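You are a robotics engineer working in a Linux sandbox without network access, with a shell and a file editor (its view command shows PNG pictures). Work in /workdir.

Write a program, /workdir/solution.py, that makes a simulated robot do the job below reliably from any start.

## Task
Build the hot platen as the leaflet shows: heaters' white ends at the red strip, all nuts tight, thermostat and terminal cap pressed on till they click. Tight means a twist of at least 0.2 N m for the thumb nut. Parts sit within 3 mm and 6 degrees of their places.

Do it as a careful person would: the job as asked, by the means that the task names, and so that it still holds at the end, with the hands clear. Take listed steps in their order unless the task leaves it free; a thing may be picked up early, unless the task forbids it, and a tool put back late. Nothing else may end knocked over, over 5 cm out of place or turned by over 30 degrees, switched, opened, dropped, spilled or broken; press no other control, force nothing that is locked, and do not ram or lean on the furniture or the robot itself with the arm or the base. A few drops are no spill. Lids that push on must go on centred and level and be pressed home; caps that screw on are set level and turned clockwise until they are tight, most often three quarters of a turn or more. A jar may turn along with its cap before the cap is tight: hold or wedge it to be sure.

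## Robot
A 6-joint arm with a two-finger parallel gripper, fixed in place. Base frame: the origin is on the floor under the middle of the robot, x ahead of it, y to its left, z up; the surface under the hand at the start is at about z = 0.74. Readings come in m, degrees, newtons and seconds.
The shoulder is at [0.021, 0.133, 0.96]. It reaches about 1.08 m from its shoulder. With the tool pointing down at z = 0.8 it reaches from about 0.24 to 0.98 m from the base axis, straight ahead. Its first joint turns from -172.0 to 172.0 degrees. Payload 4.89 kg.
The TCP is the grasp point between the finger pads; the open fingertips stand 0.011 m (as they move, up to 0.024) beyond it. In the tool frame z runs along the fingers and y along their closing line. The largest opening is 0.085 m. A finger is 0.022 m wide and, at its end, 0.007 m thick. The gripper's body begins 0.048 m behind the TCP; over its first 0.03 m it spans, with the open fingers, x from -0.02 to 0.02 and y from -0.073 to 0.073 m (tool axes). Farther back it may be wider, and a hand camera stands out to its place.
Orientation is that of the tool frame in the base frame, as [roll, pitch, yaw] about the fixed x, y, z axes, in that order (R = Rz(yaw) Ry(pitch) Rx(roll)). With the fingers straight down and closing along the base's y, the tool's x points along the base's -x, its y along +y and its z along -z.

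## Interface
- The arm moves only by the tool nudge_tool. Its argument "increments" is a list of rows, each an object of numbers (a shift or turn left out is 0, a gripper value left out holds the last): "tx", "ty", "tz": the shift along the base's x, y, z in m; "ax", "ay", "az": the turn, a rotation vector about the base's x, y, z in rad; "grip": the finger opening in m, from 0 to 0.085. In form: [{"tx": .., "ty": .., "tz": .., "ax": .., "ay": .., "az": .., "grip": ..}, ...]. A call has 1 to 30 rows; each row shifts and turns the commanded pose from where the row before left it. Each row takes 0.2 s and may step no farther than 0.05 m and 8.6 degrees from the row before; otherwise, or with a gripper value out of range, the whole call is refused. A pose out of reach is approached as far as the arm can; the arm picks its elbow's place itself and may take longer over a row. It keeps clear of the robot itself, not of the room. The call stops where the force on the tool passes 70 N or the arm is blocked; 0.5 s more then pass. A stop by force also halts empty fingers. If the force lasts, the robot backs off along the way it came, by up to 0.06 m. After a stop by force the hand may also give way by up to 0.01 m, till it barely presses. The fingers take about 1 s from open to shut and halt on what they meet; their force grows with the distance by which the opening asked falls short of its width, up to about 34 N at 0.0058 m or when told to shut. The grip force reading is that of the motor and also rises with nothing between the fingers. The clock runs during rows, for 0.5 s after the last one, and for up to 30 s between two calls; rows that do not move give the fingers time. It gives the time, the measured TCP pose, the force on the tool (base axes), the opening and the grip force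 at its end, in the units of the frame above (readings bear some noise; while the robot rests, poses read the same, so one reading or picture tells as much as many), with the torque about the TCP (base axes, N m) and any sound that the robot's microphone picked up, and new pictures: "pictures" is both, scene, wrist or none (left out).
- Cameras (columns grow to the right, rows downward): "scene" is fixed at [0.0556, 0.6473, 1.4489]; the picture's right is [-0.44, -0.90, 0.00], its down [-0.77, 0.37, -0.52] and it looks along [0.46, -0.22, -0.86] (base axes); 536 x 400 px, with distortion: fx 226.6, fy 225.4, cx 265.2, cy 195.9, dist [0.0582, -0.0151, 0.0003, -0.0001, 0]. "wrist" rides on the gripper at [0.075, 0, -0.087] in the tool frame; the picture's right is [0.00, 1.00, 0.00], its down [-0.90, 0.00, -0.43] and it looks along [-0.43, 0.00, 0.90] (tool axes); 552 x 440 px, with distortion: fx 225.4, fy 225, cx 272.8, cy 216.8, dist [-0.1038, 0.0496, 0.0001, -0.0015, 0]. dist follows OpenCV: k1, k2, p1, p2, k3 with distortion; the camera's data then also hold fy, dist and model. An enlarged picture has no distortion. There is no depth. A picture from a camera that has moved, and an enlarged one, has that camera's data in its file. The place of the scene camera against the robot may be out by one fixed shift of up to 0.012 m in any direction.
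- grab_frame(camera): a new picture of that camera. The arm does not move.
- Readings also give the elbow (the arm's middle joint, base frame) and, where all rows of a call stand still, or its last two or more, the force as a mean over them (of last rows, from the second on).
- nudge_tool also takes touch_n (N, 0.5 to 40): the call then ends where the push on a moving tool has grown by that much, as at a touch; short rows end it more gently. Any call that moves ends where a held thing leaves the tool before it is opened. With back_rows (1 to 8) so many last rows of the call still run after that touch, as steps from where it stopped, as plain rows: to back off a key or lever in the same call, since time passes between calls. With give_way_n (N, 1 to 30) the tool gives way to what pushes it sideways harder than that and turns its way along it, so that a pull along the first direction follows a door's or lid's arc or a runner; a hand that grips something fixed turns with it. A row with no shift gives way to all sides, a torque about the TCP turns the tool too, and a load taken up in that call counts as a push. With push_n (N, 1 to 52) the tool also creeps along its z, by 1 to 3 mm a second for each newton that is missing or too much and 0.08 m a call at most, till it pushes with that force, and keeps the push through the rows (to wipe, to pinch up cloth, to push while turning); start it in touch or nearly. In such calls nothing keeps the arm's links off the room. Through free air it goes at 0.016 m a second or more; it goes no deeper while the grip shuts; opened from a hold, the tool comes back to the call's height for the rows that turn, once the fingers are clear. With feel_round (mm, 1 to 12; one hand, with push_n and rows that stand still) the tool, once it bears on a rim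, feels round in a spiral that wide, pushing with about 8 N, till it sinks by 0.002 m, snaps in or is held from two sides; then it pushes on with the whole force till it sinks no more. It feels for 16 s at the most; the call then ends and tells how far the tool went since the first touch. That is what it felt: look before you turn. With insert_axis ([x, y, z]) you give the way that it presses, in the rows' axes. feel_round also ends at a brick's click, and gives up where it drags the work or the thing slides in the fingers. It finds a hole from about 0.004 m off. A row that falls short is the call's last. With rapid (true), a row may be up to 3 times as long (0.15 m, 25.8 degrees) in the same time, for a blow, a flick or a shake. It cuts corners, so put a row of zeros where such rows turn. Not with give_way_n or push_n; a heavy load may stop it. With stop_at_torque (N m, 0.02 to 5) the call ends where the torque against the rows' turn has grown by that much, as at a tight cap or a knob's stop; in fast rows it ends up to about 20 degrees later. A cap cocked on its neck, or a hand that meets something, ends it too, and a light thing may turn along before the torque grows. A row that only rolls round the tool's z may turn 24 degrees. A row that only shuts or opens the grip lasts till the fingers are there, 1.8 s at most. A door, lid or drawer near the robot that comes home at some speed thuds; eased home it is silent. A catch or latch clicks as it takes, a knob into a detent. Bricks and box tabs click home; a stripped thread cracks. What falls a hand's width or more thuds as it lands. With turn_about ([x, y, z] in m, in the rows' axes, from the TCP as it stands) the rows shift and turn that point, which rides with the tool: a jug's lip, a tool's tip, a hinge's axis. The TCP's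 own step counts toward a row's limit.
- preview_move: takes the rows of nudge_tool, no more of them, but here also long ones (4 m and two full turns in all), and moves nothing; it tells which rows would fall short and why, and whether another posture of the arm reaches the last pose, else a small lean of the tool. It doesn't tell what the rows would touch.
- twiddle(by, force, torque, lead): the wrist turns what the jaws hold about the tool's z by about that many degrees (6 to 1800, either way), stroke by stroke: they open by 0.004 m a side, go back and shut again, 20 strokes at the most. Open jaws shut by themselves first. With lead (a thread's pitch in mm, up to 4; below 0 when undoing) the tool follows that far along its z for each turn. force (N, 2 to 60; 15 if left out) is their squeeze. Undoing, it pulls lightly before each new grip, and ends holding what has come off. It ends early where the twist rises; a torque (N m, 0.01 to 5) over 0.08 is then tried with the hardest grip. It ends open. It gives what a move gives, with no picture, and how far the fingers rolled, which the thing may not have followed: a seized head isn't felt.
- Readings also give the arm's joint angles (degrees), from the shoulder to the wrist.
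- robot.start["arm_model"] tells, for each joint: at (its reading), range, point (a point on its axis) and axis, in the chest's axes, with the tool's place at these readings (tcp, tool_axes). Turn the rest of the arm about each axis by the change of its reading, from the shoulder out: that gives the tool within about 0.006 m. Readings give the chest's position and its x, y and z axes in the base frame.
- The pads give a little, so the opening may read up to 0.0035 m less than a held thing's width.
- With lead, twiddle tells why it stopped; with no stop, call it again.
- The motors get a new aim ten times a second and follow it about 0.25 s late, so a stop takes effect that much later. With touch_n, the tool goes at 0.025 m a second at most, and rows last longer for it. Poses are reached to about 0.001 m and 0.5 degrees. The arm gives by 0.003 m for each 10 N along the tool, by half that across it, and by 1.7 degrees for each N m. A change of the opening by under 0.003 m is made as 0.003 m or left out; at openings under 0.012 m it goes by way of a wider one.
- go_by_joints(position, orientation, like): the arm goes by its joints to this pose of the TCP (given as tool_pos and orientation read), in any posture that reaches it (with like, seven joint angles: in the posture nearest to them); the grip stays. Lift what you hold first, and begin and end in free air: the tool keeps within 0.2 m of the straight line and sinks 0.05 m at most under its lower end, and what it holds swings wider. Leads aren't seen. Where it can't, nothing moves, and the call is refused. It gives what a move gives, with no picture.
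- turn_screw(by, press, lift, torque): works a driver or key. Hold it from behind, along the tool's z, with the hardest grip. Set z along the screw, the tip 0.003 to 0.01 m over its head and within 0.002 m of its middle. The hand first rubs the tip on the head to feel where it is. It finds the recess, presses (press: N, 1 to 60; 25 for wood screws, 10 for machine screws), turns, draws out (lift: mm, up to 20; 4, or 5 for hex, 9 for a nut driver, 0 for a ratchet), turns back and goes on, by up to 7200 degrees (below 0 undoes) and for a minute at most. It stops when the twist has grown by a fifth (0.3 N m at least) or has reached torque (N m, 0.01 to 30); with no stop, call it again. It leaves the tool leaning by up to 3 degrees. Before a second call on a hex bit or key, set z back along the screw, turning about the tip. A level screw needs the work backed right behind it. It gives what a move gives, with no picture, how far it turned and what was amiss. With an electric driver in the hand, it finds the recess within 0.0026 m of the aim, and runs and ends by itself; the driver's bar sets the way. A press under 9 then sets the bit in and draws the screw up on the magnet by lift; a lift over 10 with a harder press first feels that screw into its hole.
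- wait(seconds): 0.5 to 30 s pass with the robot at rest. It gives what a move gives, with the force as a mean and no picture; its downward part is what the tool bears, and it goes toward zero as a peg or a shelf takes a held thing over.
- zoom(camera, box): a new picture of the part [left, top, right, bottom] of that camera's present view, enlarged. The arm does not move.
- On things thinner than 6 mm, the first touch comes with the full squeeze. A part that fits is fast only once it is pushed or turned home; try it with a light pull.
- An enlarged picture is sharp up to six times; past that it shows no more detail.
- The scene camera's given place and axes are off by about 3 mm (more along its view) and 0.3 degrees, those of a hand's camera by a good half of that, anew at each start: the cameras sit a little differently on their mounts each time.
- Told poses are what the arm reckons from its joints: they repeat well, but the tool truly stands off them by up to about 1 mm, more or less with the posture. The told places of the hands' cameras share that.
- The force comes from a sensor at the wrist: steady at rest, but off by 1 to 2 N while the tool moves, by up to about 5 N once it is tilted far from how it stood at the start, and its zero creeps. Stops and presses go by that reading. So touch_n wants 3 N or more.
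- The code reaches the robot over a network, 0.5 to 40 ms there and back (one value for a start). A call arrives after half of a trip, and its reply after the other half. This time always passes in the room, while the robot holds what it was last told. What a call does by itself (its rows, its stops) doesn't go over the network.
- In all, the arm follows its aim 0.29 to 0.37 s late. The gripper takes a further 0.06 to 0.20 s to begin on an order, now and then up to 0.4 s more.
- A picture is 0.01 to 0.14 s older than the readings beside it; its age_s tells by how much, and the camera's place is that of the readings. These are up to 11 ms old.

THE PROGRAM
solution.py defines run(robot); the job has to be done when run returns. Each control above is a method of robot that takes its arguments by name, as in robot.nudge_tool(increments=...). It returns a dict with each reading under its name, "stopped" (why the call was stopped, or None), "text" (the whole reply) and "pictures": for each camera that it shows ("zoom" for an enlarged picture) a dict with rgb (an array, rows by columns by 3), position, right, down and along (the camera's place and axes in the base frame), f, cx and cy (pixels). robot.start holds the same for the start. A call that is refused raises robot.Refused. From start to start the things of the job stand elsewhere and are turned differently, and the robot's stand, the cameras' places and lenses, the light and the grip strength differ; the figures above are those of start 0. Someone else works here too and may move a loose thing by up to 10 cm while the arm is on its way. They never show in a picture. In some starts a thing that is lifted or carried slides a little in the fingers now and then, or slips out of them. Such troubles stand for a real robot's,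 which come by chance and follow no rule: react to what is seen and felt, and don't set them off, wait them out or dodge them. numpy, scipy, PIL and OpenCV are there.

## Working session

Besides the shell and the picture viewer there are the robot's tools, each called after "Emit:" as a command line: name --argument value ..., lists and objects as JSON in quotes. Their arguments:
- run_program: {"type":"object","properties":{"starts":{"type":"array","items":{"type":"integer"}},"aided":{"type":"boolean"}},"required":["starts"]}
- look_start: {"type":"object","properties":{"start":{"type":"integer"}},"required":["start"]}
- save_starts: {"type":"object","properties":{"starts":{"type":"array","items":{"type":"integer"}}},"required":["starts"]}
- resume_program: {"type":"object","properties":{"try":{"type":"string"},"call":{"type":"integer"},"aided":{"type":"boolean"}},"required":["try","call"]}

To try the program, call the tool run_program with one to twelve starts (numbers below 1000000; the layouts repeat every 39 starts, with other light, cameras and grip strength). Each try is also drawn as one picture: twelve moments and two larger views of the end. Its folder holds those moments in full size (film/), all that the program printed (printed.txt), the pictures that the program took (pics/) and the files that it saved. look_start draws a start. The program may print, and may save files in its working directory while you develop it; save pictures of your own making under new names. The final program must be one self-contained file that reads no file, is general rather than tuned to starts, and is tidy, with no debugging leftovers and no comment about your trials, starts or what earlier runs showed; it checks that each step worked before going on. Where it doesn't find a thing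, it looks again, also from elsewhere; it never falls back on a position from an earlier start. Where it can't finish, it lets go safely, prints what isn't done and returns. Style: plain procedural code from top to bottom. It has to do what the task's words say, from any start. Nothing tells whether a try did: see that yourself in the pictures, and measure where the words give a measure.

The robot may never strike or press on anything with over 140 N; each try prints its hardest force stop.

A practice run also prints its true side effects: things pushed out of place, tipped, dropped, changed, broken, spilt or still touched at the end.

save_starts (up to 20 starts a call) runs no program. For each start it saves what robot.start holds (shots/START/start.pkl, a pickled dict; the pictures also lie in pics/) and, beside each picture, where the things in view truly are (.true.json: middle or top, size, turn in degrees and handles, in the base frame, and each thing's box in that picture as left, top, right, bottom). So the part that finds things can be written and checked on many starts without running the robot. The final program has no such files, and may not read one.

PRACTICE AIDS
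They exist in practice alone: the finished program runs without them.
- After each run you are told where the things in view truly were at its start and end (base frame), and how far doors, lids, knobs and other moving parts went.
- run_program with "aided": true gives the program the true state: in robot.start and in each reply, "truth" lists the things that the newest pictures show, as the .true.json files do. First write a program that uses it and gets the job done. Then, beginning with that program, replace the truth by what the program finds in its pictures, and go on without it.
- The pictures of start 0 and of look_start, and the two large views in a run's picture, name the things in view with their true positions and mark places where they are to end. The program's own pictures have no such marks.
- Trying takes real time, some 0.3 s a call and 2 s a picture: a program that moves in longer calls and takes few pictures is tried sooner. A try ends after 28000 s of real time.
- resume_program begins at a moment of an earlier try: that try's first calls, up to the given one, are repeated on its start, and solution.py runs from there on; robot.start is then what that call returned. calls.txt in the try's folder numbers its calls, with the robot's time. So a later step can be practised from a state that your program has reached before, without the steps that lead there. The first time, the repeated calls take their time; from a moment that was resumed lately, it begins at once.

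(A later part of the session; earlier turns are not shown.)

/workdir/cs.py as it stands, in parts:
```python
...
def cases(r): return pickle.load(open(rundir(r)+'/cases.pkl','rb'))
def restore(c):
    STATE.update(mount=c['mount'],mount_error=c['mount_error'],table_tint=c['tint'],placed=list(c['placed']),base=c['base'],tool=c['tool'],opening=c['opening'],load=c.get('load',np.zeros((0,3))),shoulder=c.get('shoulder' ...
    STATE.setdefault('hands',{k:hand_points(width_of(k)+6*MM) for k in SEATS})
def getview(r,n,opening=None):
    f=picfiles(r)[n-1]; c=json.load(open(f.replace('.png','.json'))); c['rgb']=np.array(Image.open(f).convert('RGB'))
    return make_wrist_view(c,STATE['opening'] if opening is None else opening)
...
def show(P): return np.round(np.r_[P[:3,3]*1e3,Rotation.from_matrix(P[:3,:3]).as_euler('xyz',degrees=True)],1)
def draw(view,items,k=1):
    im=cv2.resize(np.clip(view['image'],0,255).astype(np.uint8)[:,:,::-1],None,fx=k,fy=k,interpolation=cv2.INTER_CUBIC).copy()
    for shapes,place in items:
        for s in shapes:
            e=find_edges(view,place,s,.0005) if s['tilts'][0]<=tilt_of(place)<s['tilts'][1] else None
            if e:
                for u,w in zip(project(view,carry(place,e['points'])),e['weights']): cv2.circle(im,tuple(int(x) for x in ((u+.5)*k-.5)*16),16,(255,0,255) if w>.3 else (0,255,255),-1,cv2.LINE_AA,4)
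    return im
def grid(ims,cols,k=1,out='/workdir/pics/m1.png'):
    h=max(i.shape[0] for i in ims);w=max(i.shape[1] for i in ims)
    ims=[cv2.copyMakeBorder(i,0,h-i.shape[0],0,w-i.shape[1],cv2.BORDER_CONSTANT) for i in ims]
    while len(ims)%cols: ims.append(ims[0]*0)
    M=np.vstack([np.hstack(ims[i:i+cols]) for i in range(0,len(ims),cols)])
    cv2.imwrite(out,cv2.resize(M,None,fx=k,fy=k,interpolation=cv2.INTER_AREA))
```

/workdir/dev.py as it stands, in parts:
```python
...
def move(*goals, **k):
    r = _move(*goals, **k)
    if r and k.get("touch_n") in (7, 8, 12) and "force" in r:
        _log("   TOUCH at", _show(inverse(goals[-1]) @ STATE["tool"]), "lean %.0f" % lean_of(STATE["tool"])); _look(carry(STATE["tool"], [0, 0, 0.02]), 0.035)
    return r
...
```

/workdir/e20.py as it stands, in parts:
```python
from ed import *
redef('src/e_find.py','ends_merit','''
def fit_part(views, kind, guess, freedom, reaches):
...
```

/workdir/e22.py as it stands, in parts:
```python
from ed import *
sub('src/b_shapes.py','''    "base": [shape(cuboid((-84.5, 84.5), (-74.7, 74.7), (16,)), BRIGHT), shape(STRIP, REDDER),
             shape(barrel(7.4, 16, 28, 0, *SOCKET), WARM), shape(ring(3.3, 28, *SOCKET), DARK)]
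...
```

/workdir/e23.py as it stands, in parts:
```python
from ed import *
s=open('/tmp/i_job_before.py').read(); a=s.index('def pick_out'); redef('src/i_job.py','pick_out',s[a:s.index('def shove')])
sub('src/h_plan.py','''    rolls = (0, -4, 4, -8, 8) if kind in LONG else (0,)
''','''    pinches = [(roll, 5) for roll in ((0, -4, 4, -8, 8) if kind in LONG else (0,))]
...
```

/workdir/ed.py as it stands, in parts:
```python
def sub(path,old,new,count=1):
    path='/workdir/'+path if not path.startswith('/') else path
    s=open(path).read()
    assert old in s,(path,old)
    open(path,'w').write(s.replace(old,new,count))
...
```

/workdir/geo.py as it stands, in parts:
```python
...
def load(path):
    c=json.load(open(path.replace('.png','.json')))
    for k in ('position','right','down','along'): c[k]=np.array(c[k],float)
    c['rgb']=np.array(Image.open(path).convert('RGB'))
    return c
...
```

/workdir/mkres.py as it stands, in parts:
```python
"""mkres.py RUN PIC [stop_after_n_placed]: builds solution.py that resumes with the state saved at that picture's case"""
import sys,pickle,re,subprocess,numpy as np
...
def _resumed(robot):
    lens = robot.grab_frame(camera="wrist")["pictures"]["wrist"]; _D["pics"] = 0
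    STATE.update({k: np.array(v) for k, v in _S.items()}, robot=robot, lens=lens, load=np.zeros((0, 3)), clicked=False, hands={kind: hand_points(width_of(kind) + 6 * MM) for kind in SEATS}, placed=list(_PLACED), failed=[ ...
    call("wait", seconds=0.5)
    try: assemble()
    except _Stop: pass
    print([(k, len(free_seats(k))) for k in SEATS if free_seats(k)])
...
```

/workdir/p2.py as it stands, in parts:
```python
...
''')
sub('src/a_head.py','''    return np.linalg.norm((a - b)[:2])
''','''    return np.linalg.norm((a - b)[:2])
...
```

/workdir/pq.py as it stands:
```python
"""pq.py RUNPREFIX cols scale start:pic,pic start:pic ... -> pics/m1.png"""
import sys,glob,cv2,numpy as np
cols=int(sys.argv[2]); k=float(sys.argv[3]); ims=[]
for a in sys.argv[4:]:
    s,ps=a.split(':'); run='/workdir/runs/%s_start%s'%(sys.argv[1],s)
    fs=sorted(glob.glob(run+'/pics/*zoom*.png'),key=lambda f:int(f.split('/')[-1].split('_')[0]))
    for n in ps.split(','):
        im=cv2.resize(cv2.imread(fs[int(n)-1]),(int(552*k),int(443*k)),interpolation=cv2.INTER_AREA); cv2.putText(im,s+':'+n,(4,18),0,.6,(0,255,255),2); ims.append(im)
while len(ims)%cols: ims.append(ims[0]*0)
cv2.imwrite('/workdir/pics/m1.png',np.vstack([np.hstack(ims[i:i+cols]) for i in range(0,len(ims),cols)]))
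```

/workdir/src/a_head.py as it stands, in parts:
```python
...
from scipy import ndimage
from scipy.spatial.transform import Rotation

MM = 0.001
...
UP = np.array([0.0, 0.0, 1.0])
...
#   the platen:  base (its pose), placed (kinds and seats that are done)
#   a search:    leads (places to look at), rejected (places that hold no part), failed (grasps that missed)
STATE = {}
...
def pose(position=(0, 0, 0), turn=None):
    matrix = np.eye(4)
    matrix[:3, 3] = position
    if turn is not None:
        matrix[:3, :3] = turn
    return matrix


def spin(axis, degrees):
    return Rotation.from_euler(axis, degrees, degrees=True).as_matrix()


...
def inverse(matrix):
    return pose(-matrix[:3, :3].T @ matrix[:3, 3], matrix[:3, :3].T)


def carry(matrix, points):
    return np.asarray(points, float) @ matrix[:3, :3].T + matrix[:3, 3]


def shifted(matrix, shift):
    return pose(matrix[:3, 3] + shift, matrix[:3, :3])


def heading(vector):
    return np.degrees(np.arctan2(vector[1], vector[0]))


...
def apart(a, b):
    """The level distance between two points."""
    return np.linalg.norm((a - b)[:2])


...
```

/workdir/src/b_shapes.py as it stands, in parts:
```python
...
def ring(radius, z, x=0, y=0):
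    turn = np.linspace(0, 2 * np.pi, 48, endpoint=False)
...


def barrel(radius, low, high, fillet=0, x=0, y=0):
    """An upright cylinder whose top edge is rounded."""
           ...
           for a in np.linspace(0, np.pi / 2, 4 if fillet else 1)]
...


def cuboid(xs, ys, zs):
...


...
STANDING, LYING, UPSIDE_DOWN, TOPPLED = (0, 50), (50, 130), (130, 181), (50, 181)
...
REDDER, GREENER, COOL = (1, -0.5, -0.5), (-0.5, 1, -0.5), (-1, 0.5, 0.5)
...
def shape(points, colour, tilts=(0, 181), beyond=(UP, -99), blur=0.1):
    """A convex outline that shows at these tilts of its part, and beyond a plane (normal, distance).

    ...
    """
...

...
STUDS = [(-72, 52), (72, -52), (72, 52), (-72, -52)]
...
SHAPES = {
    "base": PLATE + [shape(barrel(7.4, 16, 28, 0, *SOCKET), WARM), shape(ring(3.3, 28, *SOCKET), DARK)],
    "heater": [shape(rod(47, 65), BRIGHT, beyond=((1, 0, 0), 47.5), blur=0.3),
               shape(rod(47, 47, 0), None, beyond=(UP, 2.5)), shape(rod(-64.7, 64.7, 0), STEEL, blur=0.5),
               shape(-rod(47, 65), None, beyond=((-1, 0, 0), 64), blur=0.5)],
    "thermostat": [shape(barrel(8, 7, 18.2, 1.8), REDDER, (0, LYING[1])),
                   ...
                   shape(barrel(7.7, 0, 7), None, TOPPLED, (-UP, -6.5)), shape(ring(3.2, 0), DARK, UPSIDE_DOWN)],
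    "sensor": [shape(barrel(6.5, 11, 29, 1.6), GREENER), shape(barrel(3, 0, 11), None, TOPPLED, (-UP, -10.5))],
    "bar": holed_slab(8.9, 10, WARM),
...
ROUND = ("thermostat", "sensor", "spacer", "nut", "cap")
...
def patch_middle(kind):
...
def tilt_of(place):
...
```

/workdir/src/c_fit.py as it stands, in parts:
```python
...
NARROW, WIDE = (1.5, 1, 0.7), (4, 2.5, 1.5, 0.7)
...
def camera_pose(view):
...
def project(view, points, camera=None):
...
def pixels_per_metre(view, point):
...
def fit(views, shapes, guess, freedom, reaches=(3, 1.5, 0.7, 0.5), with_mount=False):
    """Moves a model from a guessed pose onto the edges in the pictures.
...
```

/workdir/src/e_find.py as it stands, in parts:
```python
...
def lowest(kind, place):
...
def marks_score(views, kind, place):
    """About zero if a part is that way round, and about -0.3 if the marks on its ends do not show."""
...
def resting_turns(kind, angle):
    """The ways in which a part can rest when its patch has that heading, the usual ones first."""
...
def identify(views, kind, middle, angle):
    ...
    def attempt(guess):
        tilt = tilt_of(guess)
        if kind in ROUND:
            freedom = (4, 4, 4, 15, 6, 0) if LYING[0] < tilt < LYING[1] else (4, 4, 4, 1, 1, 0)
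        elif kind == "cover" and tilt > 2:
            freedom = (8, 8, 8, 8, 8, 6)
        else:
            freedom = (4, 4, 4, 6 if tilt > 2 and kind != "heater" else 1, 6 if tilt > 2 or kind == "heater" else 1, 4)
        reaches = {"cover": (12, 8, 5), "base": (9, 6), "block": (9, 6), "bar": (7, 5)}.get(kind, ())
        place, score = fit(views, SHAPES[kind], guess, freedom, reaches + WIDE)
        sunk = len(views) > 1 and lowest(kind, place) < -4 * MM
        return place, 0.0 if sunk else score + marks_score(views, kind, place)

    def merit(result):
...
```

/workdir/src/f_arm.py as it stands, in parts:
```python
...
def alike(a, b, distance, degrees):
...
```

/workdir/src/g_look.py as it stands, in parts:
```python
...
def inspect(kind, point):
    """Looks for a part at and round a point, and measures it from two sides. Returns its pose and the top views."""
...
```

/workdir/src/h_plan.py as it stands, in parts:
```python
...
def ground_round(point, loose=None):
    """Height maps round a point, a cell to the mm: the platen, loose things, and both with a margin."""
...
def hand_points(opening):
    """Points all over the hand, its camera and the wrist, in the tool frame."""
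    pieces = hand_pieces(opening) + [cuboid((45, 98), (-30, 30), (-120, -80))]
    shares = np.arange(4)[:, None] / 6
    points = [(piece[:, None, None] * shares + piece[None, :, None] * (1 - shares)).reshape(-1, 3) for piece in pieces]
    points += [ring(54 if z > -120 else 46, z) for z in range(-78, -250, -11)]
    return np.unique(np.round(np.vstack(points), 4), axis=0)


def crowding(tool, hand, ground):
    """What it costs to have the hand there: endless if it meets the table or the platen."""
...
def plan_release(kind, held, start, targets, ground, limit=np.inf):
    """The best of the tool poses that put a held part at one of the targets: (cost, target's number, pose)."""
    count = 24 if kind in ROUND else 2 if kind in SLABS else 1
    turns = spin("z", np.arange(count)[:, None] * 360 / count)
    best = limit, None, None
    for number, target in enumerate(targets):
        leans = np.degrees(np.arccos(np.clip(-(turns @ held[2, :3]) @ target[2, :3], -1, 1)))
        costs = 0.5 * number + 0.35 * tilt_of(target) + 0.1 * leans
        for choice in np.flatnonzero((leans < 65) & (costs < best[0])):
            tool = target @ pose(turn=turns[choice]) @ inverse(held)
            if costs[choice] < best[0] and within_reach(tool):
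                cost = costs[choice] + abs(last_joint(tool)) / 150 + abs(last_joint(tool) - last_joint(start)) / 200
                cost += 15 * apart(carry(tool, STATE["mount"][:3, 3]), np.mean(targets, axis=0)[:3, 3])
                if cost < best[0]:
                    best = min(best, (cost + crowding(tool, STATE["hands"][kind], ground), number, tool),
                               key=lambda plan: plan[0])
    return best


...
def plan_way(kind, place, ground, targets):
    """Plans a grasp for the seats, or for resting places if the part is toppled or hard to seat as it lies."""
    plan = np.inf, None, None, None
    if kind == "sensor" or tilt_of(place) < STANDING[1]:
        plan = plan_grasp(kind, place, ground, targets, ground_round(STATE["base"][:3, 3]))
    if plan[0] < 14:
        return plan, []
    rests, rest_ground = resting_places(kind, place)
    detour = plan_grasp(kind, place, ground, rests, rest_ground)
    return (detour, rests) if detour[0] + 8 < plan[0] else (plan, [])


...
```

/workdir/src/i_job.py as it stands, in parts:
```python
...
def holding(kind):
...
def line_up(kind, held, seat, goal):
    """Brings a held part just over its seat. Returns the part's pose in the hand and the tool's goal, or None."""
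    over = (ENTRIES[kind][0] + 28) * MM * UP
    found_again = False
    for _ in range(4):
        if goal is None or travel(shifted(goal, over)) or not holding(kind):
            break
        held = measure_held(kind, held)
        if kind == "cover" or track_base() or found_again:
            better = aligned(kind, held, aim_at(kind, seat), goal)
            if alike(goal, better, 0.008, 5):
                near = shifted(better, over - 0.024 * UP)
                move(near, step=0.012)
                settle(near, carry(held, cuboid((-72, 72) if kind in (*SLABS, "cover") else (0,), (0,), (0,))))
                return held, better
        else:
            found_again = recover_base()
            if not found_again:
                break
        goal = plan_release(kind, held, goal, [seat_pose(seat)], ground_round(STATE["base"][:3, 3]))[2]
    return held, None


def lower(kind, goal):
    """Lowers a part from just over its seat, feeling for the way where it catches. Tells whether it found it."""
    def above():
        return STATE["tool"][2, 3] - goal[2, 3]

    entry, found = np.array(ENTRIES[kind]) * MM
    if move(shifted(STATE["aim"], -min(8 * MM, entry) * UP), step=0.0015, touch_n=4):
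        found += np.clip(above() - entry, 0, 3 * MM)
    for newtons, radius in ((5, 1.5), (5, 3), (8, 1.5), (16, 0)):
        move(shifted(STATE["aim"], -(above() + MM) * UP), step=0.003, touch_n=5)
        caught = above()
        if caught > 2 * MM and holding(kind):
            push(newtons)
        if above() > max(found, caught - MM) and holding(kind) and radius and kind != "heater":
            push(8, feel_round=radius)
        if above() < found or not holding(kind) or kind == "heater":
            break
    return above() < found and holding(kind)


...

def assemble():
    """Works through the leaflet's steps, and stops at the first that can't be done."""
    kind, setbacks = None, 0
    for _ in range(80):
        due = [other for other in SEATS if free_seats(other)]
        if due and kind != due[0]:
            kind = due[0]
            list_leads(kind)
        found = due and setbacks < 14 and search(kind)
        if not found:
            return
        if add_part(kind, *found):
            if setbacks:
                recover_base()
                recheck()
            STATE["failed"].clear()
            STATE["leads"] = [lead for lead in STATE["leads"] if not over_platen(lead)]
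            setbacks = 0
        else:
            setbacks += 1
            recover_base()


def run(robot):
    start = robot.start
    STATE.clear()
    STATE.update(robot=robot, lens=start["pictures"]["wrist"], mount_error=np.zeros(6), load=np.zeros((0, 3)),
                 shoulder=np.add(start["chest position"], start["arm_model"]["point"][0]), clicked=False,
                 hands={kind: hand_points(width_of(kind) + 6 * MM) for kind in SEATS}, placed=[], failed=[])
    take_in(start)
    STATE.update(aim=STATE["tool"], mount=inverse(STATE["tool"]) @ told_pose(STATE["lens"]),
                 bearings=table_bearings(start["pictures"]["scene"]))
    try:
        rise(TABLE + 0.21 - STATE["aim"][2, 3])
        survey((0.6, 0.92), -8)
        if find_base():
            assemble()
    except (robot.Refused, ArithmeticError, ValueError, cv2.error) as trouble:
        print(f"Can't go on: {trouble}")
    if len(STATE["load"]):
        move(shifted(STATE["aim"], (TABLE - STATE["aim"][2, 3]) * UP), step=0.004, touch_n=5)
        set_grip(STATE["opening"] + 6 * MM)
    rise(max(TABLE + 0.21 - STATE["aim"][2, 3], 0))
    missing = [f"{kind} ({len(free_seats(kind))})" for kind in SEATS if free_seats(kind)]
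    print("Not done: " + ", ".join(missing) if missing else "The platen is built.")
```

View /workdir/pics/m1.png

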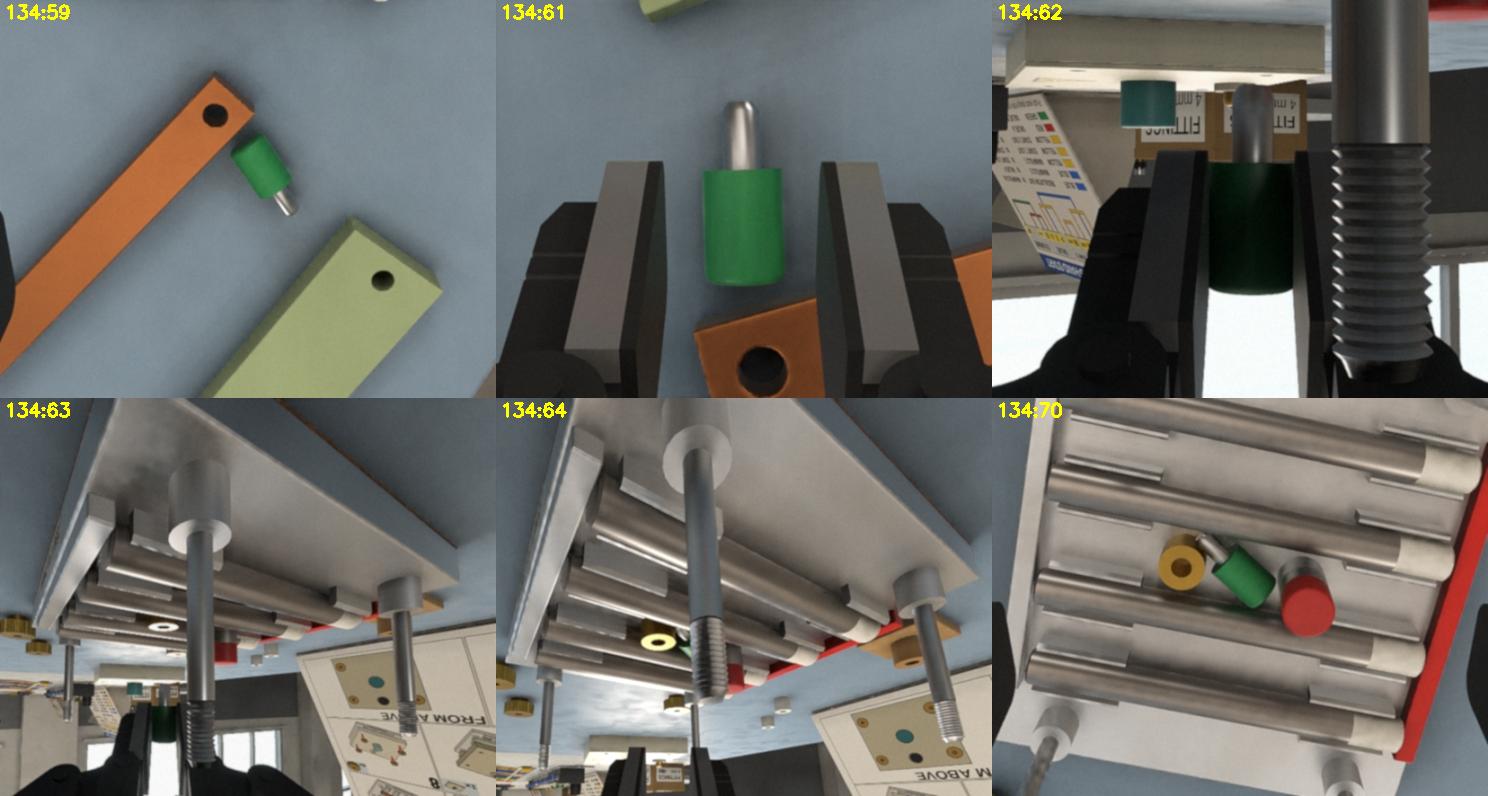

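```bash
cd /workdir && cat > t48.py <<'E'
exec(open('cs.py').read())
c=[c for c in cases('046_start134') if c['name']=='track_base' and c['pic']==63][0]; restore(c); B=c['base_after']
for off in ([.5,-.2,20.7],[4.9,.3,12.8],[0,0,0]):
    T=pose(np.array([386.8,515.2,786.4])*MM+np.array(off)*MM,spin('xyz',[180,59.4,164.9]))
    print(off,[np.round(carry(inverse(T)@B,np.array([x,y,78])*MM)*1e3).tolist() for x,y in STUDS], crowding(T,STATE['hands']['sensor'],ground_round(B[:3,3])))
print(len(STATE['hands']['sensor']))
E
python t48.py; grep -h -A1 "> add_part sensor" runs/0[1-4]*/log.txt | grep -A1 "add_part sensor.* [89][0-9]\.[0-9]* " | grep plan_grasp | sed 's/.*plan_grasp  -> (//' | awk -F'[][]' '{split($2,a," ");split($4,b," "); printf "%s %s/%s | ",$1,a[5],b[5]}'; echo; cat > slips2.py <<'E'
import glob,re,numpy as np
for f in sorted(glob.glob('/workdir/runs/0[124]*/log.txt')):
    L=open(f).read().splitlines()
    if any('FORCED' in l for l in L): continue
    goal=np.zeros(3);kind=None;pend=None
    for l in L:
        nums=lambda x:np.array([float(v) for v in re.findall(r'-?\d+\.?\d*',x)])
        if '> add_part' in l:
            kind=l.split('add_part ')[1].split()[0]; P=nums(l.split('[')[1].split(']')[0])
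            if pend is not None and kind in ('nut','spacer','cap','sensor','thermostat','heater'):
                tl=np.degrees(np.arccos(np.cos(np.radians(P[3]))*np.cos(np.radians(P[4]))))
                print('%s:%s h%d d%d t%d z%d'%(f.split('/')[-2].replace('_start','/')[1:],kind[:3],pend[2]-770,np.linalg.norm(P[:2]-pend[:2]),tl,P[2]-740),end=' | ')
            pend=None
        if 'line_up  ->' in l and 'None' not in l: goal=nums(l.split('[')[2].split(']')[0])[:3]
        if 'left the' in l and '. nudge' in l: pend=goal+nums(l.split('[')[1].split(']')[0])
E
python slips2.py
```

```text
[0.5, -0.2, 20.7] [[-7.0, 99.0, -9.0], [-44.0, -63.0, 54.0], [-71.0, 27.0, 98.0], [19.0, 8.0, -54.0]] inf
[4.9, 0.3, 12.8] [[-12.0, 97.0, -17.0], [-49.0, -65.0, 46.0], [-76.0, 25.0, 91.0], [14.0, 7.0, -61.0]] 0.24487929602908365
[0, 0, 0] [[-25.0, 98.0, -19.0], [-63.0, -64.0, 44.0], [-89.0, 27.0, 88.0], [1.0, 8.0, -64.0]] inf
2256
12.8, -55./36. | 50.1, 30./-59.2 | 11.4, -55./34.9 | 17.5, -45./45. | inf,None,None,None)  / | 13.8, -62./28.3 | inf,None,None,None)  / | 14.5, -62./28.2 | 17.5, -45./46.4 | inf,None,None,None)  / | inf,None,None,None)  / | 41.5, 30./-59.7 | 132, -45./45.1 | 15.5, -55./37.5 | 33.7, -30./59.7 | inf,None,None,None)  / | inf,None,None,None)  / | Traceback (most recent call last):
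  File "/workdir/slips2.py", line 9, in <module>
    kind=l.split('add_part ')[1].split()[0]; P=nums(l.split('[')[1].split(']')[0])
                                                    ~~~~~~~~~~~~^^^
IndexError: list index out of range
```

```bash
cd /workdir && sed -i "s/if '> add_part' in l:/if '> add_part' in l and '[' in l:/" slips2.py && python slips2.py; echo; cat > t49.py <<'E'
import glob,re,numpy as np
ENT={"heater":10,"thermostat":7,"sensor":11,"bar":50,"block":40,"spacer":28,"cover":13,"nut":11,"cap":9}
nums=lambda x:np.array([float(v) for v in re.findall(r'-?\d+\.?\d*',x)]);n=0
for f in sorted(glob.glob('/workdir/runs/0[1-4]*/log.txt')):
    if f.split('/')[-2]<'018': continue
    P=None
    for l in open(f).read().splitlines():
        if '> add_part' in l: kind=l.split('add_part ')[1].split()[0];P=None
        if ' start [' in l: P=[];low=None
        if P is not None and '. nudge' in l and low is None: P.append(nums(l.split('} [')[1].split(']')[0]))
        if 'lower  ->' in l: low='True' in l;n+=1
        if P and (low is False or low and 'finish  ->' in l):
            P=np.array(P); d=np.linalg.norm(P[-1,:2]); e=P[0,2]-ENT[kind]
            if d>3 or e>4: print('%s:%s d%.1f e%.1f %s'%(f.split('/')[-2].replace('_start','/')[1:],kind[:3],d,e,'lowfail' if not low else 'ok' if 'True' in l else 'BAD'),end=' | ')
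            P=None
print(n)
E
python t49.py
```

```text
18/10:nut h29 d9 t89 z14 | 18/14:spa h94 d38 t0 z0 | 18/3:hea h88 d83 t4 z17 | 18/3:nut h30 d0 t0 z0 | 19/0:hea h37 d1 t0 z17 | 19/0:spa h27 d1 t0 z0 | 19/11:hea h40 d0 t0 z17 | 19/15:spa h27 d3 t0 z0 | 19/2:cap h107 d115 t90 z10 | 19/6:hea h39 d0 t0 z17 | 19/8:hea h89 d53 t0 z18 | 19/8:hea h37 d2 t9 z16 | 19/9:nut h30 d37 t179 z15 | 41/47:hea h88 d71 t0 z5 | 42/78:nut h29 d1 t0 z0 | 42/84:hea h88 d71 t0 z17 | 42/84:hea h37 d120 t0 z5 | 42/89:hea h38 d0 t0 z17 | 45/119:hea h26 d10 t0 z7 | 45/119:spa h95 d38 t86 z8 | 45/127:hea h90 d33 t4 z9 | 45/130:nut h107 d90 t179 z15 | 45/130:nut h105 d76 t0 z0 | 45/86:nut h30 d0 t0 z0 | 45/93:hea h88 d56 t1 z19 | 46/121:the h95 d95 t0 z0 | 46/122:nut h30 d5 t89 z12 | 46/129:spa h91 d59 t90 z8 | 46/131:hea h89 d15 t0 z5 | 46/133:nut h107 d50 t0 z0 | 
18/17:the d4.9 e3.0 lowfail | 18/17:the d4.3 e2.4 lowfail | 18/17:spa d3.4 e-12.7 ok | 18/7:the d3.7 e3.7 lowfail | 21/5:hea d0.3 e8.9 lowfail | 21/5:hea d0.6 e8.7 lowfail | 21/5:hea d0.5 e9.3 lowfail | 21/5:hea d1.2 e6.9 lowfail | 21/5:hea d0.5 e8.7 lowfail | 21/5:hea d0.0 e8.7 lowfail | 21/5:hea d0.4 e7.2 lowfail | 21/5:hea d0.1 e9.2 lowfail | 21/5:hea d0.8 e8.6 lowfail | 21/5:hea d0.1 e6.9 lowfail | 21/5:hea d0.5 e6.8 lowfail | 21/5:hea d0.3 e7.0 lowfail | 21/5:hea d1.7 e6.7 lowfail | 21/5:hea d0.1 e7.0 lowfail | 21/5:hea d0.6 e6.3 lowfail | 22/1:blo d6.9 e-15.1 ok | 22/12:cap d5.9 e0.7 lowfail | 22/12:cap d5.9 e1.1 lowfail | 22/12:cap d6.8 e1.1 lowfail | 22/12:cap d5.6 e0.7 lowfail | 22/12:cap d6.2 e0.7 lowfail | 22/12:cap d6.0 e1.0 lowfail | 22/12:cap d4.7 e0.9 lowfail | 22/12:cap d7.1 e0.8 lowfail | 22/12:cap d5.0 e1.0 lowfail | 22/12:cap d5.7 e0.4 lowfail | 22/12:cap d5.3 e0.5 lowfail | 22/12:cap d6.2 e0.8 lowfail | 22/12:cap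 d5.9 e0.3 lowfail | 22/12:cap d6.6 e0.6 lowfail | 22/12:cap d6.6 e0.7 lowfail | 22/12:cap d6.7 e0.3 lowfail | 22/12:cap d5.1 e0.8 lowfail | 22/12:cap d4.9 e1.1 lowfail | 22/12:cap d6.6 e0.5 lowfail | 22/12:cap d6.5 e0.8 lowfail | 22/12:cap d6.2 e0.9 lowfail | 22/12:cap d5.4 e0.4 lowfail | 22/12:cap d5.2 e0.9 lowfail | 22/12:cap d5.9 e1.0 lowfail | 22/12:cap d5.2 e0.6 lowfail | 22/12:cap d6.9 e0.8 lowfail | 22/12:cap d5.7 e1.1 lowfail | 22/12:cap d5.7 e0.9 lowfail | 22/12:cap d6.7 e0.9 lowfail | 22/12:cap d6.7 e1.1 lowfail | 24/12:cap d5.7 e0.7 lowfail | 24/12:cap d6.7 e1.0 lowfail | 24/12:cap d6.3 e1.2 lowfail | 24/12:cap d6.5 e0.8 lowfail | 24/12:cap d6.1 e0.8 lowfail | 24/12:cap d6.1 e1.0 lowfail | 24/12:cap d5.2 e0.4 lowfail | 24/12:cap d6.7 e0.6 lowfail | 24/12:cap d5.5 e0.8 lowfail | 41/43:blo d3.5 e-7.0 lowfail | 41/47:nut d3.9 e3.2 lowfail | 46/134:sen d8.9 e9.5 BAD | 1724
```

```bash
cd /workdir && python - <<'E'
from ed import sub
sub('src/a_head.py','from scipy.spatial.transform','from scipy.spatial import Delaunay\nfrom scipy.spatial.transform')
sub('src/a_head.py','''#   a search:    leads (places to look at), rejected (places that hold no part), failed (grasps that missed)''','''#   one step:    leads (places to look at), rejected (places that hold no part), failed (grasps that missed), setbacks''')
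sub('src/h_plan.py','''    points += [ring(54 if z > -120 else 46, z) for z in range(-78, -250, -11)]
''','''    # The lattice is so fine that no stud can pass through it.
    lattice = cuboid(np.arange(-18.75, 99, 7.5), np.arange(-75, 76, 7.5), np.arange(-115.5, -10, 7.5))
    points += [lattice[Delaunay(piece).find_simplex(lattice) >= 0] for piece in pieces]
    points += [ring(54 if z > -120 else 46, z) for z in range(-78, -250, -11)] + [ring(r, -78) for r in (27, 36, 45)]
''')
sub('src/h_plan.py','''        costs = 0.5 * number + 0.35 * tilt_of(target) + 0.1 * leans
''','''        costs = 0.5 * number + (0.12 if kind == "sensor" else 0.35) * tilt_of(target) + 0.1 * leans
''')
sub('src/h_plan.py','''detour[0] + 8 < plan[0]''','''detour[0] + 8 + 2 * STATE["setbacks"] < plan[0]''')
sub('src/i_job.py','''            if alike(goal, better, 0.008, 5):
                near = shifted(better, over - 0.024 * UP)
                move(near, step=0.012)
''','''            near = shifted(better, over - 0.024 * UP)
            if alike(goal, better, 0.008, 5) and "force" not in move(near, step=0.005, touch_n=8):
                move(near)
''')
sub('src/i_job.py','''    return above() < found and holding(kind)
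''','''    strayed = kind in ROUND and apart(STATE["tool"][:3, 3], goal[:3, 3]) > 5 * MM
    return above() < found and holding(kind) and not strayed
''')
sub('src/i_job.py','''    kind, setbacks = None, 0
''','''    kind = None
''')
s=open('src/i_job.py').read()
a=s.index('def assemble'); b=s.index('def run(')
s=s[:a]+s[a:b].replace('setbacks','STATE["setbacks"]')+s[b:]
open('src/i_job.py','w').write(s)
sub('src/i_job.py','''start["arm_model"]["point"][0]), clicked=False,''','''start["arm_model"]["point"][0]), clicked=False, setbacks=0,''')
sub('cs.py','failed=[],leads','setbacks=0,failed=[],leads')
sub('mkres.py','failed=[], survey','setbacks=0, failed=[], survey')
E
python t48.py; python mkres.py 046_start134 59 1
```

```text
[0.5, -0.2, 20.7] [[-7.0, 99.0, -9.0], [-44.0, -63.0, 54.0], [-71.0, 27.0, 98.0], [19.0, 8.0, -54.0]] inf
[4.9, 0.3, 12.8] [[-12.0, 97.0, -17.0], [-49.0, -65.0, 46.0], [-76.0, 25.0, 91.0], [14.0, 7.0, -61.0]] inf
[0, 0, 0] [[-25.0, 98.0, -19.0], [-63.0, -64.0, 44.0], [-89.0, 27.0, 88.0], [1.0, 8.0, -64.0]] inf
3267
1942 solution.py
call 173 sensor [0.248 0.548 0.76 ]
```

Emit:
resume_program --try "046_start134" --call 173 --aided true

```text
start 134: the program ran to its end; ended at 395 s after 105 calls; force stops 0; side effects: none; picture: runs/047_start134/film.png
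truly, at the start (base frame, m): cartridge heater middle [0.269, 0.801, 0.75], turned 37.0 degrees; cartridge heater middle [0.343, 0.751, 0.758], turned -36.0 degrees; cartridge heater middle [0.372, 0.73, 0.758], turned -36.0 degrees; cartridge heater middle [0.402, 0.709, 0.758], turned -36.0 degrees; heat sensor middle [0.247, 0.544, 0.746], turned 104.0 degrees; copper clamp bar middle [0.24, 0.617, 0.745], turned -62.0 degrees; insulating block middle [0.161, 0.579, 0.746], turned 124.0 degrees; copper clamp bar middle [0.059, 0.777, 0.745], turned -179.0 degrees; insulating block middle [0.24, 0.921, 0.746], turned -27.0 degrees; platen cover middle [0.828, 0.332, 0.767], turned -32.0 degrees; white spacer middle [0.612, 0.583, 0.747], turned -167.0 degrees; white spacer middle [0.507, 0.202, 0.747], turned -10.0 degrees; white spacer middle [0.69, 0.572, 0.747], turned 53.0 degrees; white spacer middle [0.299, 0.492, 0.747], turned 103.0 degrees; safety thermostat middle [0.526, 0.685, 0.749], turned -58.0 degrees; terminal cap middle [0.398, 0.307, 0.749], turned 10.0 degrees
truly, at the end (base frame, m): cartridge heater middle [0.437, 0.511, 0.762], turned -45.0 degrees; cartridge heater middle [0.411, 0.535, 0.762], turned -45.0 degrees; cartridge heater middle [0.39, 0.556, 0.762], turned -45.0 degrees; cartridge heater middle [0.459, 0.49, 0.762], turned -45.0 degrees; heat sensor middle [0.41, 0.509, 0.771], turned 56.0 degrees; copper clamp bar middle [0.24, 0.617, 0.745], turned -62.0 degrees; insulating block middle [0.161, 0.579, 0.746], turned 124.0 degrees; copper clamp bar middle [0.059, 0.777, 0.745], turned -179.0 degrees; insulating block middle [0.24, 0.921, 0.746], turned -27.0 degrees; platen cover middle [0.828, 0.332, 0.767], turned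 -32.0 degrees; white spacer middle [0.612, 0.583, 0.747], turned -167.0 degrees; white spacer middle [0.69, 0.572, 0.747], turned 53.0 degrees; white spacer middle [0.299, 0.492, 0.747], turned 103.0 degrees; safety thermostat middle [0.438, 0.537, 0.775], turned -58.0 degrees; terminal cap middle [0.398, 0.307, 0.749], turned 10.0 degrees; thumb nut middle [0.303, 0.415, 0.747], turned 163.0 degrees
[('bar', 2), ('block', 2), ('spacer', 4), ('cover', 1), ('nut', 4), ('cap', 1)]
```

```bash
cd /workdir && python sm.py 047 300; grep "plan_grasp\|start \[\|\. nudge" runs/047_start134/log.txt | cut -c1-150
```

```text
== 047_start134 394 c105 p45 END 6 | [('bar', 2), ('block', 2), ('spacer', 4), ('cover', 1), ('nut', 4), ('cap', 1)]
   268s p2 sensor NO: <tilt90 z6> cinf c22.9 cr3 set_down
   356s p28 sensor ok: n8 n9 n10 SURVEY@p10 <tilt91 z7> c15.4 c14.1
   268 c6 p2  plan_grasp  -> (inf,None,None,None) 
   271 c8 p3  plan_grasp  -> (22.9,[ 247.7 544.7 766.1 -180.  0. -167.4],1,[204. 752.5 767.9 180. 0.9 162.4]) 
   356 c68 p28  plan_grasp  -> (15.4,[ 222.7 745.4 764.7 -180. -55. 158.6],0,[ 396. 522. 792.4 -180. 36.5 134.9]) 
   359 c70 p29  plan_grasp  -> (14.1,[ 209.8 750.5 766.1 -180.  0. 158.6],1,[196.8 758.2 767.9 180. 1.5 170.3]) 
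   385 c87 p32  start [ 0.3 -0.2 15.4 179.6 35.9 134.7]
```

```bash
cd /workdir && sed -n '/ p5 /,/ p10 /p' runs/047_start134/log.txt | grep -v "vs truth\|recover_base" | cut -c1-150 | head -14; python pq.py 047 3 0.7 134:8,27,28
```

```text
   285 c16 p5     drift [ 0.48 -0.34 -0.19] [ 0.07 -0.04  0.03]
   285 c16 p5  measure_held [ 15.4 0.5 19.2 0.3 -88.9 0. ] d[0. 0.5 0.1 0.3 0.2 0. ] best 0.64 of 6
   297 c22 p5  set_down  -> None 
   297 c22 p5 add_part  -> False 
   301 c24 p6 > inspect sensor [208 751 748]
   304 c26 p7     drift [-0.43 -0.37 -0.19] [-0.   -0.04  0.01]
   304 c26 p7  sightings ({}) sensor -> (([207 751 760],0)) 
   306 c28 p8  identify ([205.6 751.8 736.2 0.2 -0.2 -0. ],0.514)
   306 c28 p8  identify ([205.7 751.9 736.1 0.3 -0.4 -0. ],0.515)
   306 c28 p8 inspect  -> None 
   306 c28 p8 > inspect sensor [424 523 740]
   310 c30 p9  sightings ({}) sensor -> () 
   310 c30 p9 inspect  -> None 
   310 c30 p9 > inspect sensor [423 523 740]
```

View /workdir/pics/m1.png

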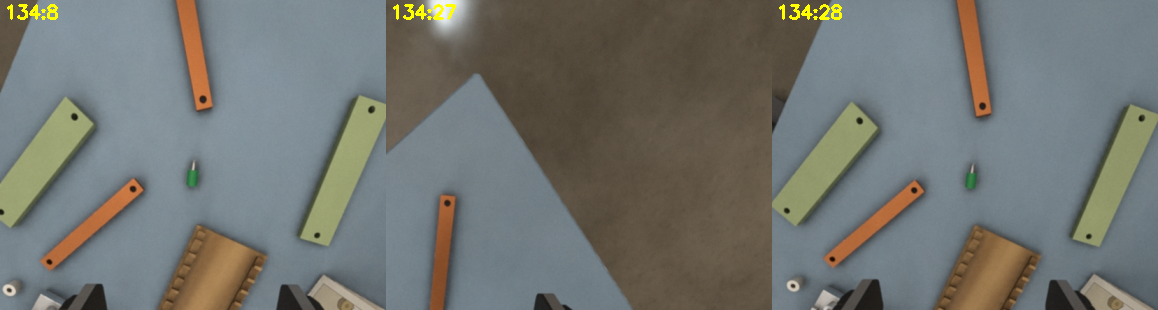

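```bash
cd /workdir && ls runs/047_start134/pics | head -4 | tr '\n' ' '; cat > t50.py <<'E'
exec(open('cs.py').read())
import sys
ims=[]
def rep(r,c,mid,off=0,pic=False):
    restore(c); V=[getview(r,c['pic']-1+off,.085),getview(r,c['pic']+off,.085)]; res=[]
    for turn in resting_turns('sensor',0):
        g=pose(mid-turn@patch_middle('sensor'),turn); ray=camera_pose(V[0])[:3,3]-mid
        g=shifted(g,max(-lowest('sensor',g)-2*MM,0)*ray/ray[2]); t=tilt_of(g)
        P,s=fit(V,SHAPES['sensor'],g,(4,4,4,15,6,0) if 50<t<130 else (4,4,4,1,1,0),WIDE); res.append((round(t),s,marks_score(V,'sensor',P),P))
    out=''
    for t in (0,90,180):
        b=max((x for x in res if x[0]==t),key=lambda x:x[1]+x[2]); out+=' %d: %.2f%+.2f z%.0f'%(t,b[1],b[2],lowest('sensor',b[3])*1e3)
        if pic and t<100:
            for v in V:
                u=project(v,mid); k=110/(pixels_per_metre(v,mid)*.025); im=draw(v,[(SHAPES['sensor'],b[3])],k); x,y=np.int32(u*k); ims.append(im[y-110:y+110,x-110:x+110])
    print(r,c['pic'],out)
r='047_start134'
for c in cases(r):
    if c['name']=='inspect' and c['pic'] in (8,28): rep(r,c,np.array([.207,.751,.7465]),1,True)
for d in sorted(glob.glob('/workdir/runs/0[124]*/cases.pkl')):
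    r=d.split('/')[-2]
    if r<'018' or r[:3] in('047','040','043','044') or '023'<r<'030': continue
    for c in pickle.load(open(d,'rb')):
        if c['name']=='inspect' and c['args'][0]=='sensor' and c['result'] is not None and tilt_of(c['result'])>50:
            try: rep(r,c,carry(c['result'],patch_middle('sensor')))
            except IndexError: pass
grid(ims,4,1)
E
python t50.py
```

```text
203_zoom.json 203_zoom.png 204_wrist.json 204_wrist.png 047_start134 8  0: 0.51+0.00 z-4 90: 0.77+0.00 z0 180: 0.51-0.30 z-0
047_start134 28  0: 0.49+0.00 z-4 90: 0.80+0.00 z-0 180: 0.50-0.30 z-1
046_start134 59  0: 0.33-0.10 z-2 90: 0.71+0.00 z-0 180: 0.28-0.30 z-1
046_start134 70  0: 0.17-0.03 z3 90: 0.58-0.02 z14 180: 0.30-0.30 z13
046_start134 94  0: 0.19+0.00 z-1 90: 0.62+0.00 z13 180: 0.33-0.30 z9
```

View /workdir/pics/m1.png

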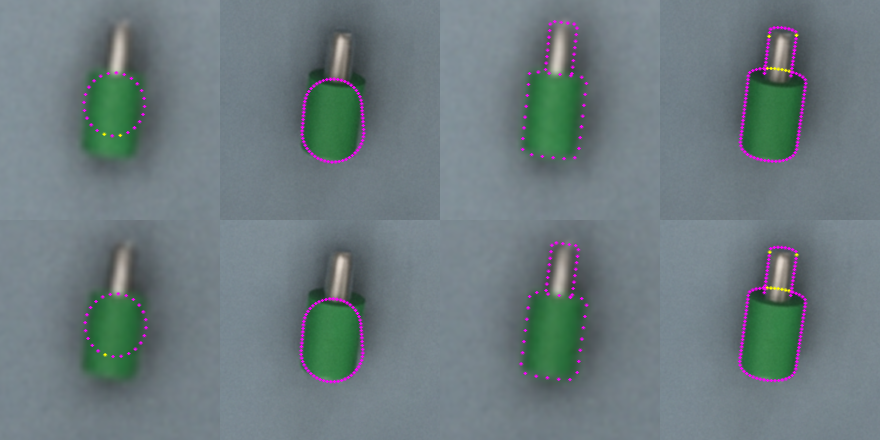

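```bash
cd /workdir && cat > t51.py <<'E'
exec(open('cs.py').read())
r='047_start134'
c=[c for c in cases(r) if c['name']=='inspect' and c['pic']==8][0]
restore(c); V=[getview(r,8,.085),getview(r,9,.085)]
overview=lambda p:V[0]; stand_over=lambda *a:None; look=lambda *a:V[1]
_id,_fit=identify,fit; log=[]
def fit(v,*a,**k):
    x=_fit(v,*a,**k)
    if len(v)>1: log.append('%d/%d:%.2f%+.2f z%d'%(tilt_of(x[0]),heading(x[0][:3,2]),x[1],marks_score(v,'sensor',x[0]),lowest('sensor',x[0])*1e3))
    return x
def identify(v,k,m,a):
    log.clear(); x=_id(v,k,m,a); print(len(v),m*1e3,show(x[0]),x[1]); print(' | '.join(log[:1]+log[7:12]+log[-3:])); return x
print(inspect('sensor',c['args'][1]) is not None)
E
python t51.py
```

```text
1 [207.45 750.95 760.  ] [209.7 750.4 739.9   0.    0.1   0. ] 0.43333333333333335

2 [207.57 751.1  749.5 ] [205.6 751.8 736.2   0.2  -0.2  -0. ] 0.5142684930999001
0/-142:0.51+0.00 z-3 | 89/118:0.22-0.30 z0 | 88/146:0.31-0.30 z1 | 89/162:0.63-0.30 z0 | 89/166:0.52-0.30 z0 | 89/-157:0.19-0.30 z2 | 88/162:0.65-0.30 z-1 | 92/-21:0.61+0.00 z0 | 0/-137:0.53+0.00 z-4
2 [207.45 750.95 760.  ] [205.7 751.9 736.1   0.3  -0.4  -0. ] 0.5145021597643129
0/-144:0.51+0.00 z-3 | 91/120:0.16-0.30 z11 | 91/148:0.23-0.30 z11 | 92/163:0.35-0.30 z9 | 91/172:0.28-0.30 z11 | 88/-163:0.20-0.30 z13 | 179/76:0.54-0.30 z2 | 88/-24:0.48-0.00 z9 | 0/-139:0.51+0.00 z-3
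False
```

```bash
cd /workdir && python - <<'E'
from ed import sub
sub('src/e_find.py','''        sunk = len(views) > 1 and lowest(kind, place) < -4 * MM
        return place, 0.0 if sunk else score + marks_score(views, kind, place)
''','''        sunk = -lowest(kind, place) / MM if len(views) > 1 else 0
        return place, 0.0 if sunk > 4 else score + marks_score(views, kind, place) - 0.05 * max(sunk - 1.5, 0)
''')
sub('src/b_shapes.py','''    "sensor": [shape(barrel(6.5, 11, 29, 1.6), GREENER), shape(barrel(3, 0, 11), None, TOPPLED, (-UP, -10.5))],''','''    "sensor": [shape(barrel(6.5, 11, 29, 1.6), GREENER), shape(-barrel(3, -11, 0, 2), None, TOPPLED, (-UP, -10.5))],''')
E
python t51.py | cut -c1-200; python t50.py; python bench.py "kind in ROUND and (tilt>20 or kind=='sensor')" 045 046 042 | cut -c6- | tr '\n' ';' | cut -c1-2500
```

```text
1 [207.45 750.95 760.  ] [189.1 758.8 758.8  -0.5  89.2 -21.6] 0.6176619599747133

2 [207.57 751.1  749.5 ] [ 189.1  758.7  747.5 -179.2   88.8  159.2] 0.6104394196653041
0/-142:0.51+0.00 z-3 | 88/117:0.22-0.30 z1 | 89/146:0.30-0.30 z0 | 89/161:0.65-0.30 z0 | 89/166:0.53-0.30 z0 | 89/-157:0.20-0.30 z2 | 87/162:0.66-0.30 z-1 | 0/-137:0.53+0.00 z-4 | 90/-21:0.60+0.00 z0
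2 [207.45 750.95 760.  ] [205.5 751.8 736.7   0.2  -0.2  -0. ] 0.4166944092427977
0/-144:0.51+0.00 z-3 | 91/121:0.18-0.30 z11 | 91/147:0.23-0.30 z12 | 92/163:0.36-0.30 z9 | 90/174:0.27-0.30 z11 | 89/-164:0.21-0.30 z14 | 179/62:0.53-0.30 z3 | 89/-24:0.43-0.00 z10 | 0/-139:0.51+0.00 
True
047_start134 8  0: 0.51+0.00 z-4 90: 0.74+0.00 z0 180: 0.52-0.30 z-0
047_start134 28  0: 0.49+0.00 z-4 90: 0.80+0.00 z0 180: 0.53-0.30 z-2
046_start134 59  0: 0.33-0.10 z-2 90: 0.75+0.00 z-0 180: 0.28-0.30 z1
046_start134 70  0: 0.17-0.03 z3 90: 0.57+0.00 z13 180: 0.29-0.30 z13
046_start134 94  0: 0.19+0.00 z-1 90: 0.62+0.00 z13 180: 0.31-0.30 z9
135 se61:0.80/1.00;136 se57:0.80/0.93;78 se57:0.80/1.00;79 se72:0.80/1.00;80 se81:0.80/0.99;81 se61:0.77/0.99;83 se57:0.73/0.93;84 se88:0.80/0.91;85 se72:0.80/1.00;89 se66:0.80/1.00;90 se71:0.70/0.98;95 ;117 se60:0.80/1.00;118 se74:0.80/1.00;119 se112:0.80/1.00 sp167:0.80/0.90 ERR2.2 sp173:0.80/1.00;120 se59:0.80/1.00;126 se94:0.80/0.99;127 se76:0.70/0.97;130 se57:0.70/0.97 nu134:1.00/0.96 nu140:0.95/0.82;82 se57:0.80/1.00;86 se57:0.57/0.93;92 se64:0.80/0.93;93 se128:0.80/0.98;94 se57:0.80/0.99;121 se69:0.80/1.00;122 se68:0.77/0.96 nu162:0.89/0.83;123 se72:0.80/0.96;124 se59:0.80/1.00;125 se57:0.57/0.95;128 se59:0.80/1.00;129 se57:0.73/0.98 sp97:0.87/1.00 sp103:0.80/0.97;131 se64:0.80/0.97;132 se76:0.80/0.96;133 se77:0.63/0.93;134 se59:0.47/0.78 TURN4 se70:0.58/0.56 TURN173 ERR11.0 se94:0.67/0.52;174 se59:0.80/1.00;
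```

```bash
cd /workdir && cat > t52.py <<'E'
exec(open('cs.py').read())
C=[]
for r,p,off in (('047_start134',28,1),('047_start134',2,1),('046_start134',59,0),('046_start134',70,0),('046_start134',94,0)):
    c=[c for c in cases(r) if c['name']=='inspect' and c['pic']==p][0]; restore(c); C.append((c,[getview(r,p-1+off,.085),getview(r,p+off,.085)]))
for r,off in (('047_start134',1),('046_start134',0)):
    for c in cases(r):
        if c['name']=='refit' and c['args'][0]=='sensor': restore(c); C.append((c,[getview(r,c['pic']+off)]))
def sc(lo,f,rad=6.5,col=GREENER,blur=.1):
    S=[shape(barrel(rad,lo,29,f),col,blur=blur),SHAPES['sensor'][1]]; out=[]
    for c,V in C: restore(c); out.append(fit(V,S,c['result'],(4,4,4,15,6,0) if len(V)>1 else (.4,3,3,3,.4,0),WIDE))
    print(lo,f,rad,blur,np.array([o[1] for o in out]),np.array([lowest('sensor',o[0])*1e3 for o in out[:3]])); return S,out
for a in ((11,1.6),(12,1.6),(11.5,1.6),(11,.7),(12,.7),(12,1.6,6.3),(12,1.6,6.5,GREENER,.3)): sc(*a)
S,out=sc(11,1.6); ims=[]
for (c,V),o in list(zip(C,out))[:8:2]:
    restore(c); v=V[-1]; mid=carry(o[0],[0,0,.0145]); u=project(v,mid); k=150/(pixels_per_metre(v,mid)*.019); im=cv2.copyMakeBorder(draw(v,[(S,o[0])],k),150,150,150,150,0); x,y=np.int32(u*k); ims.append(im[y:y+300,x:x+300])
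grid(ims,4,1)
E
python t52.py
```

```text
11 1.6 6.5 0.1 [0.64 0.72 0.75 0.52 0.62 0.83 0.94 0.85] [-0.83  0.69 -0.32]
12 1.6 6.5 0.1 [0.58 0.72 0.71 0.53 0.6  0.77 0.8  0.7 ] [0.57 1.37 0.44]
11.5 1.6 6.5 0.1 [0.63 0.7  0.71 0.55 0.59 0.79 0.81 0.84] [0.15 1.29 0.3 ]
11 0.7 6.5 0.1 [0.61 0.71 0.74 0.52 0.64 0.82 0.95 0.85] [-1.17  0.62 -0.53]
12 0.7 6.5 0.1 [0.63 0.71 0.72 0.51 0.6  0.79 0.8  0.7 ] [-0.47  1.25  0.23]
12 1.6 6.3 0.1 [0.61 0.69 0.73 0.71 0.63 0.76 0.81 0.71] [0.68 1.4  0.47]
12 1.6 6.5 0.3 [0.6  0.7  0.7  0.69 0.65 0.77 0.8  0.7 ] [0.61 1.67 0.83]
11 1.6 6.5 0.1 [0.64 0.72 0.75 0.52 0.62 0.83 0.94 0.85] [-0.83  0.69 -0.32]
```

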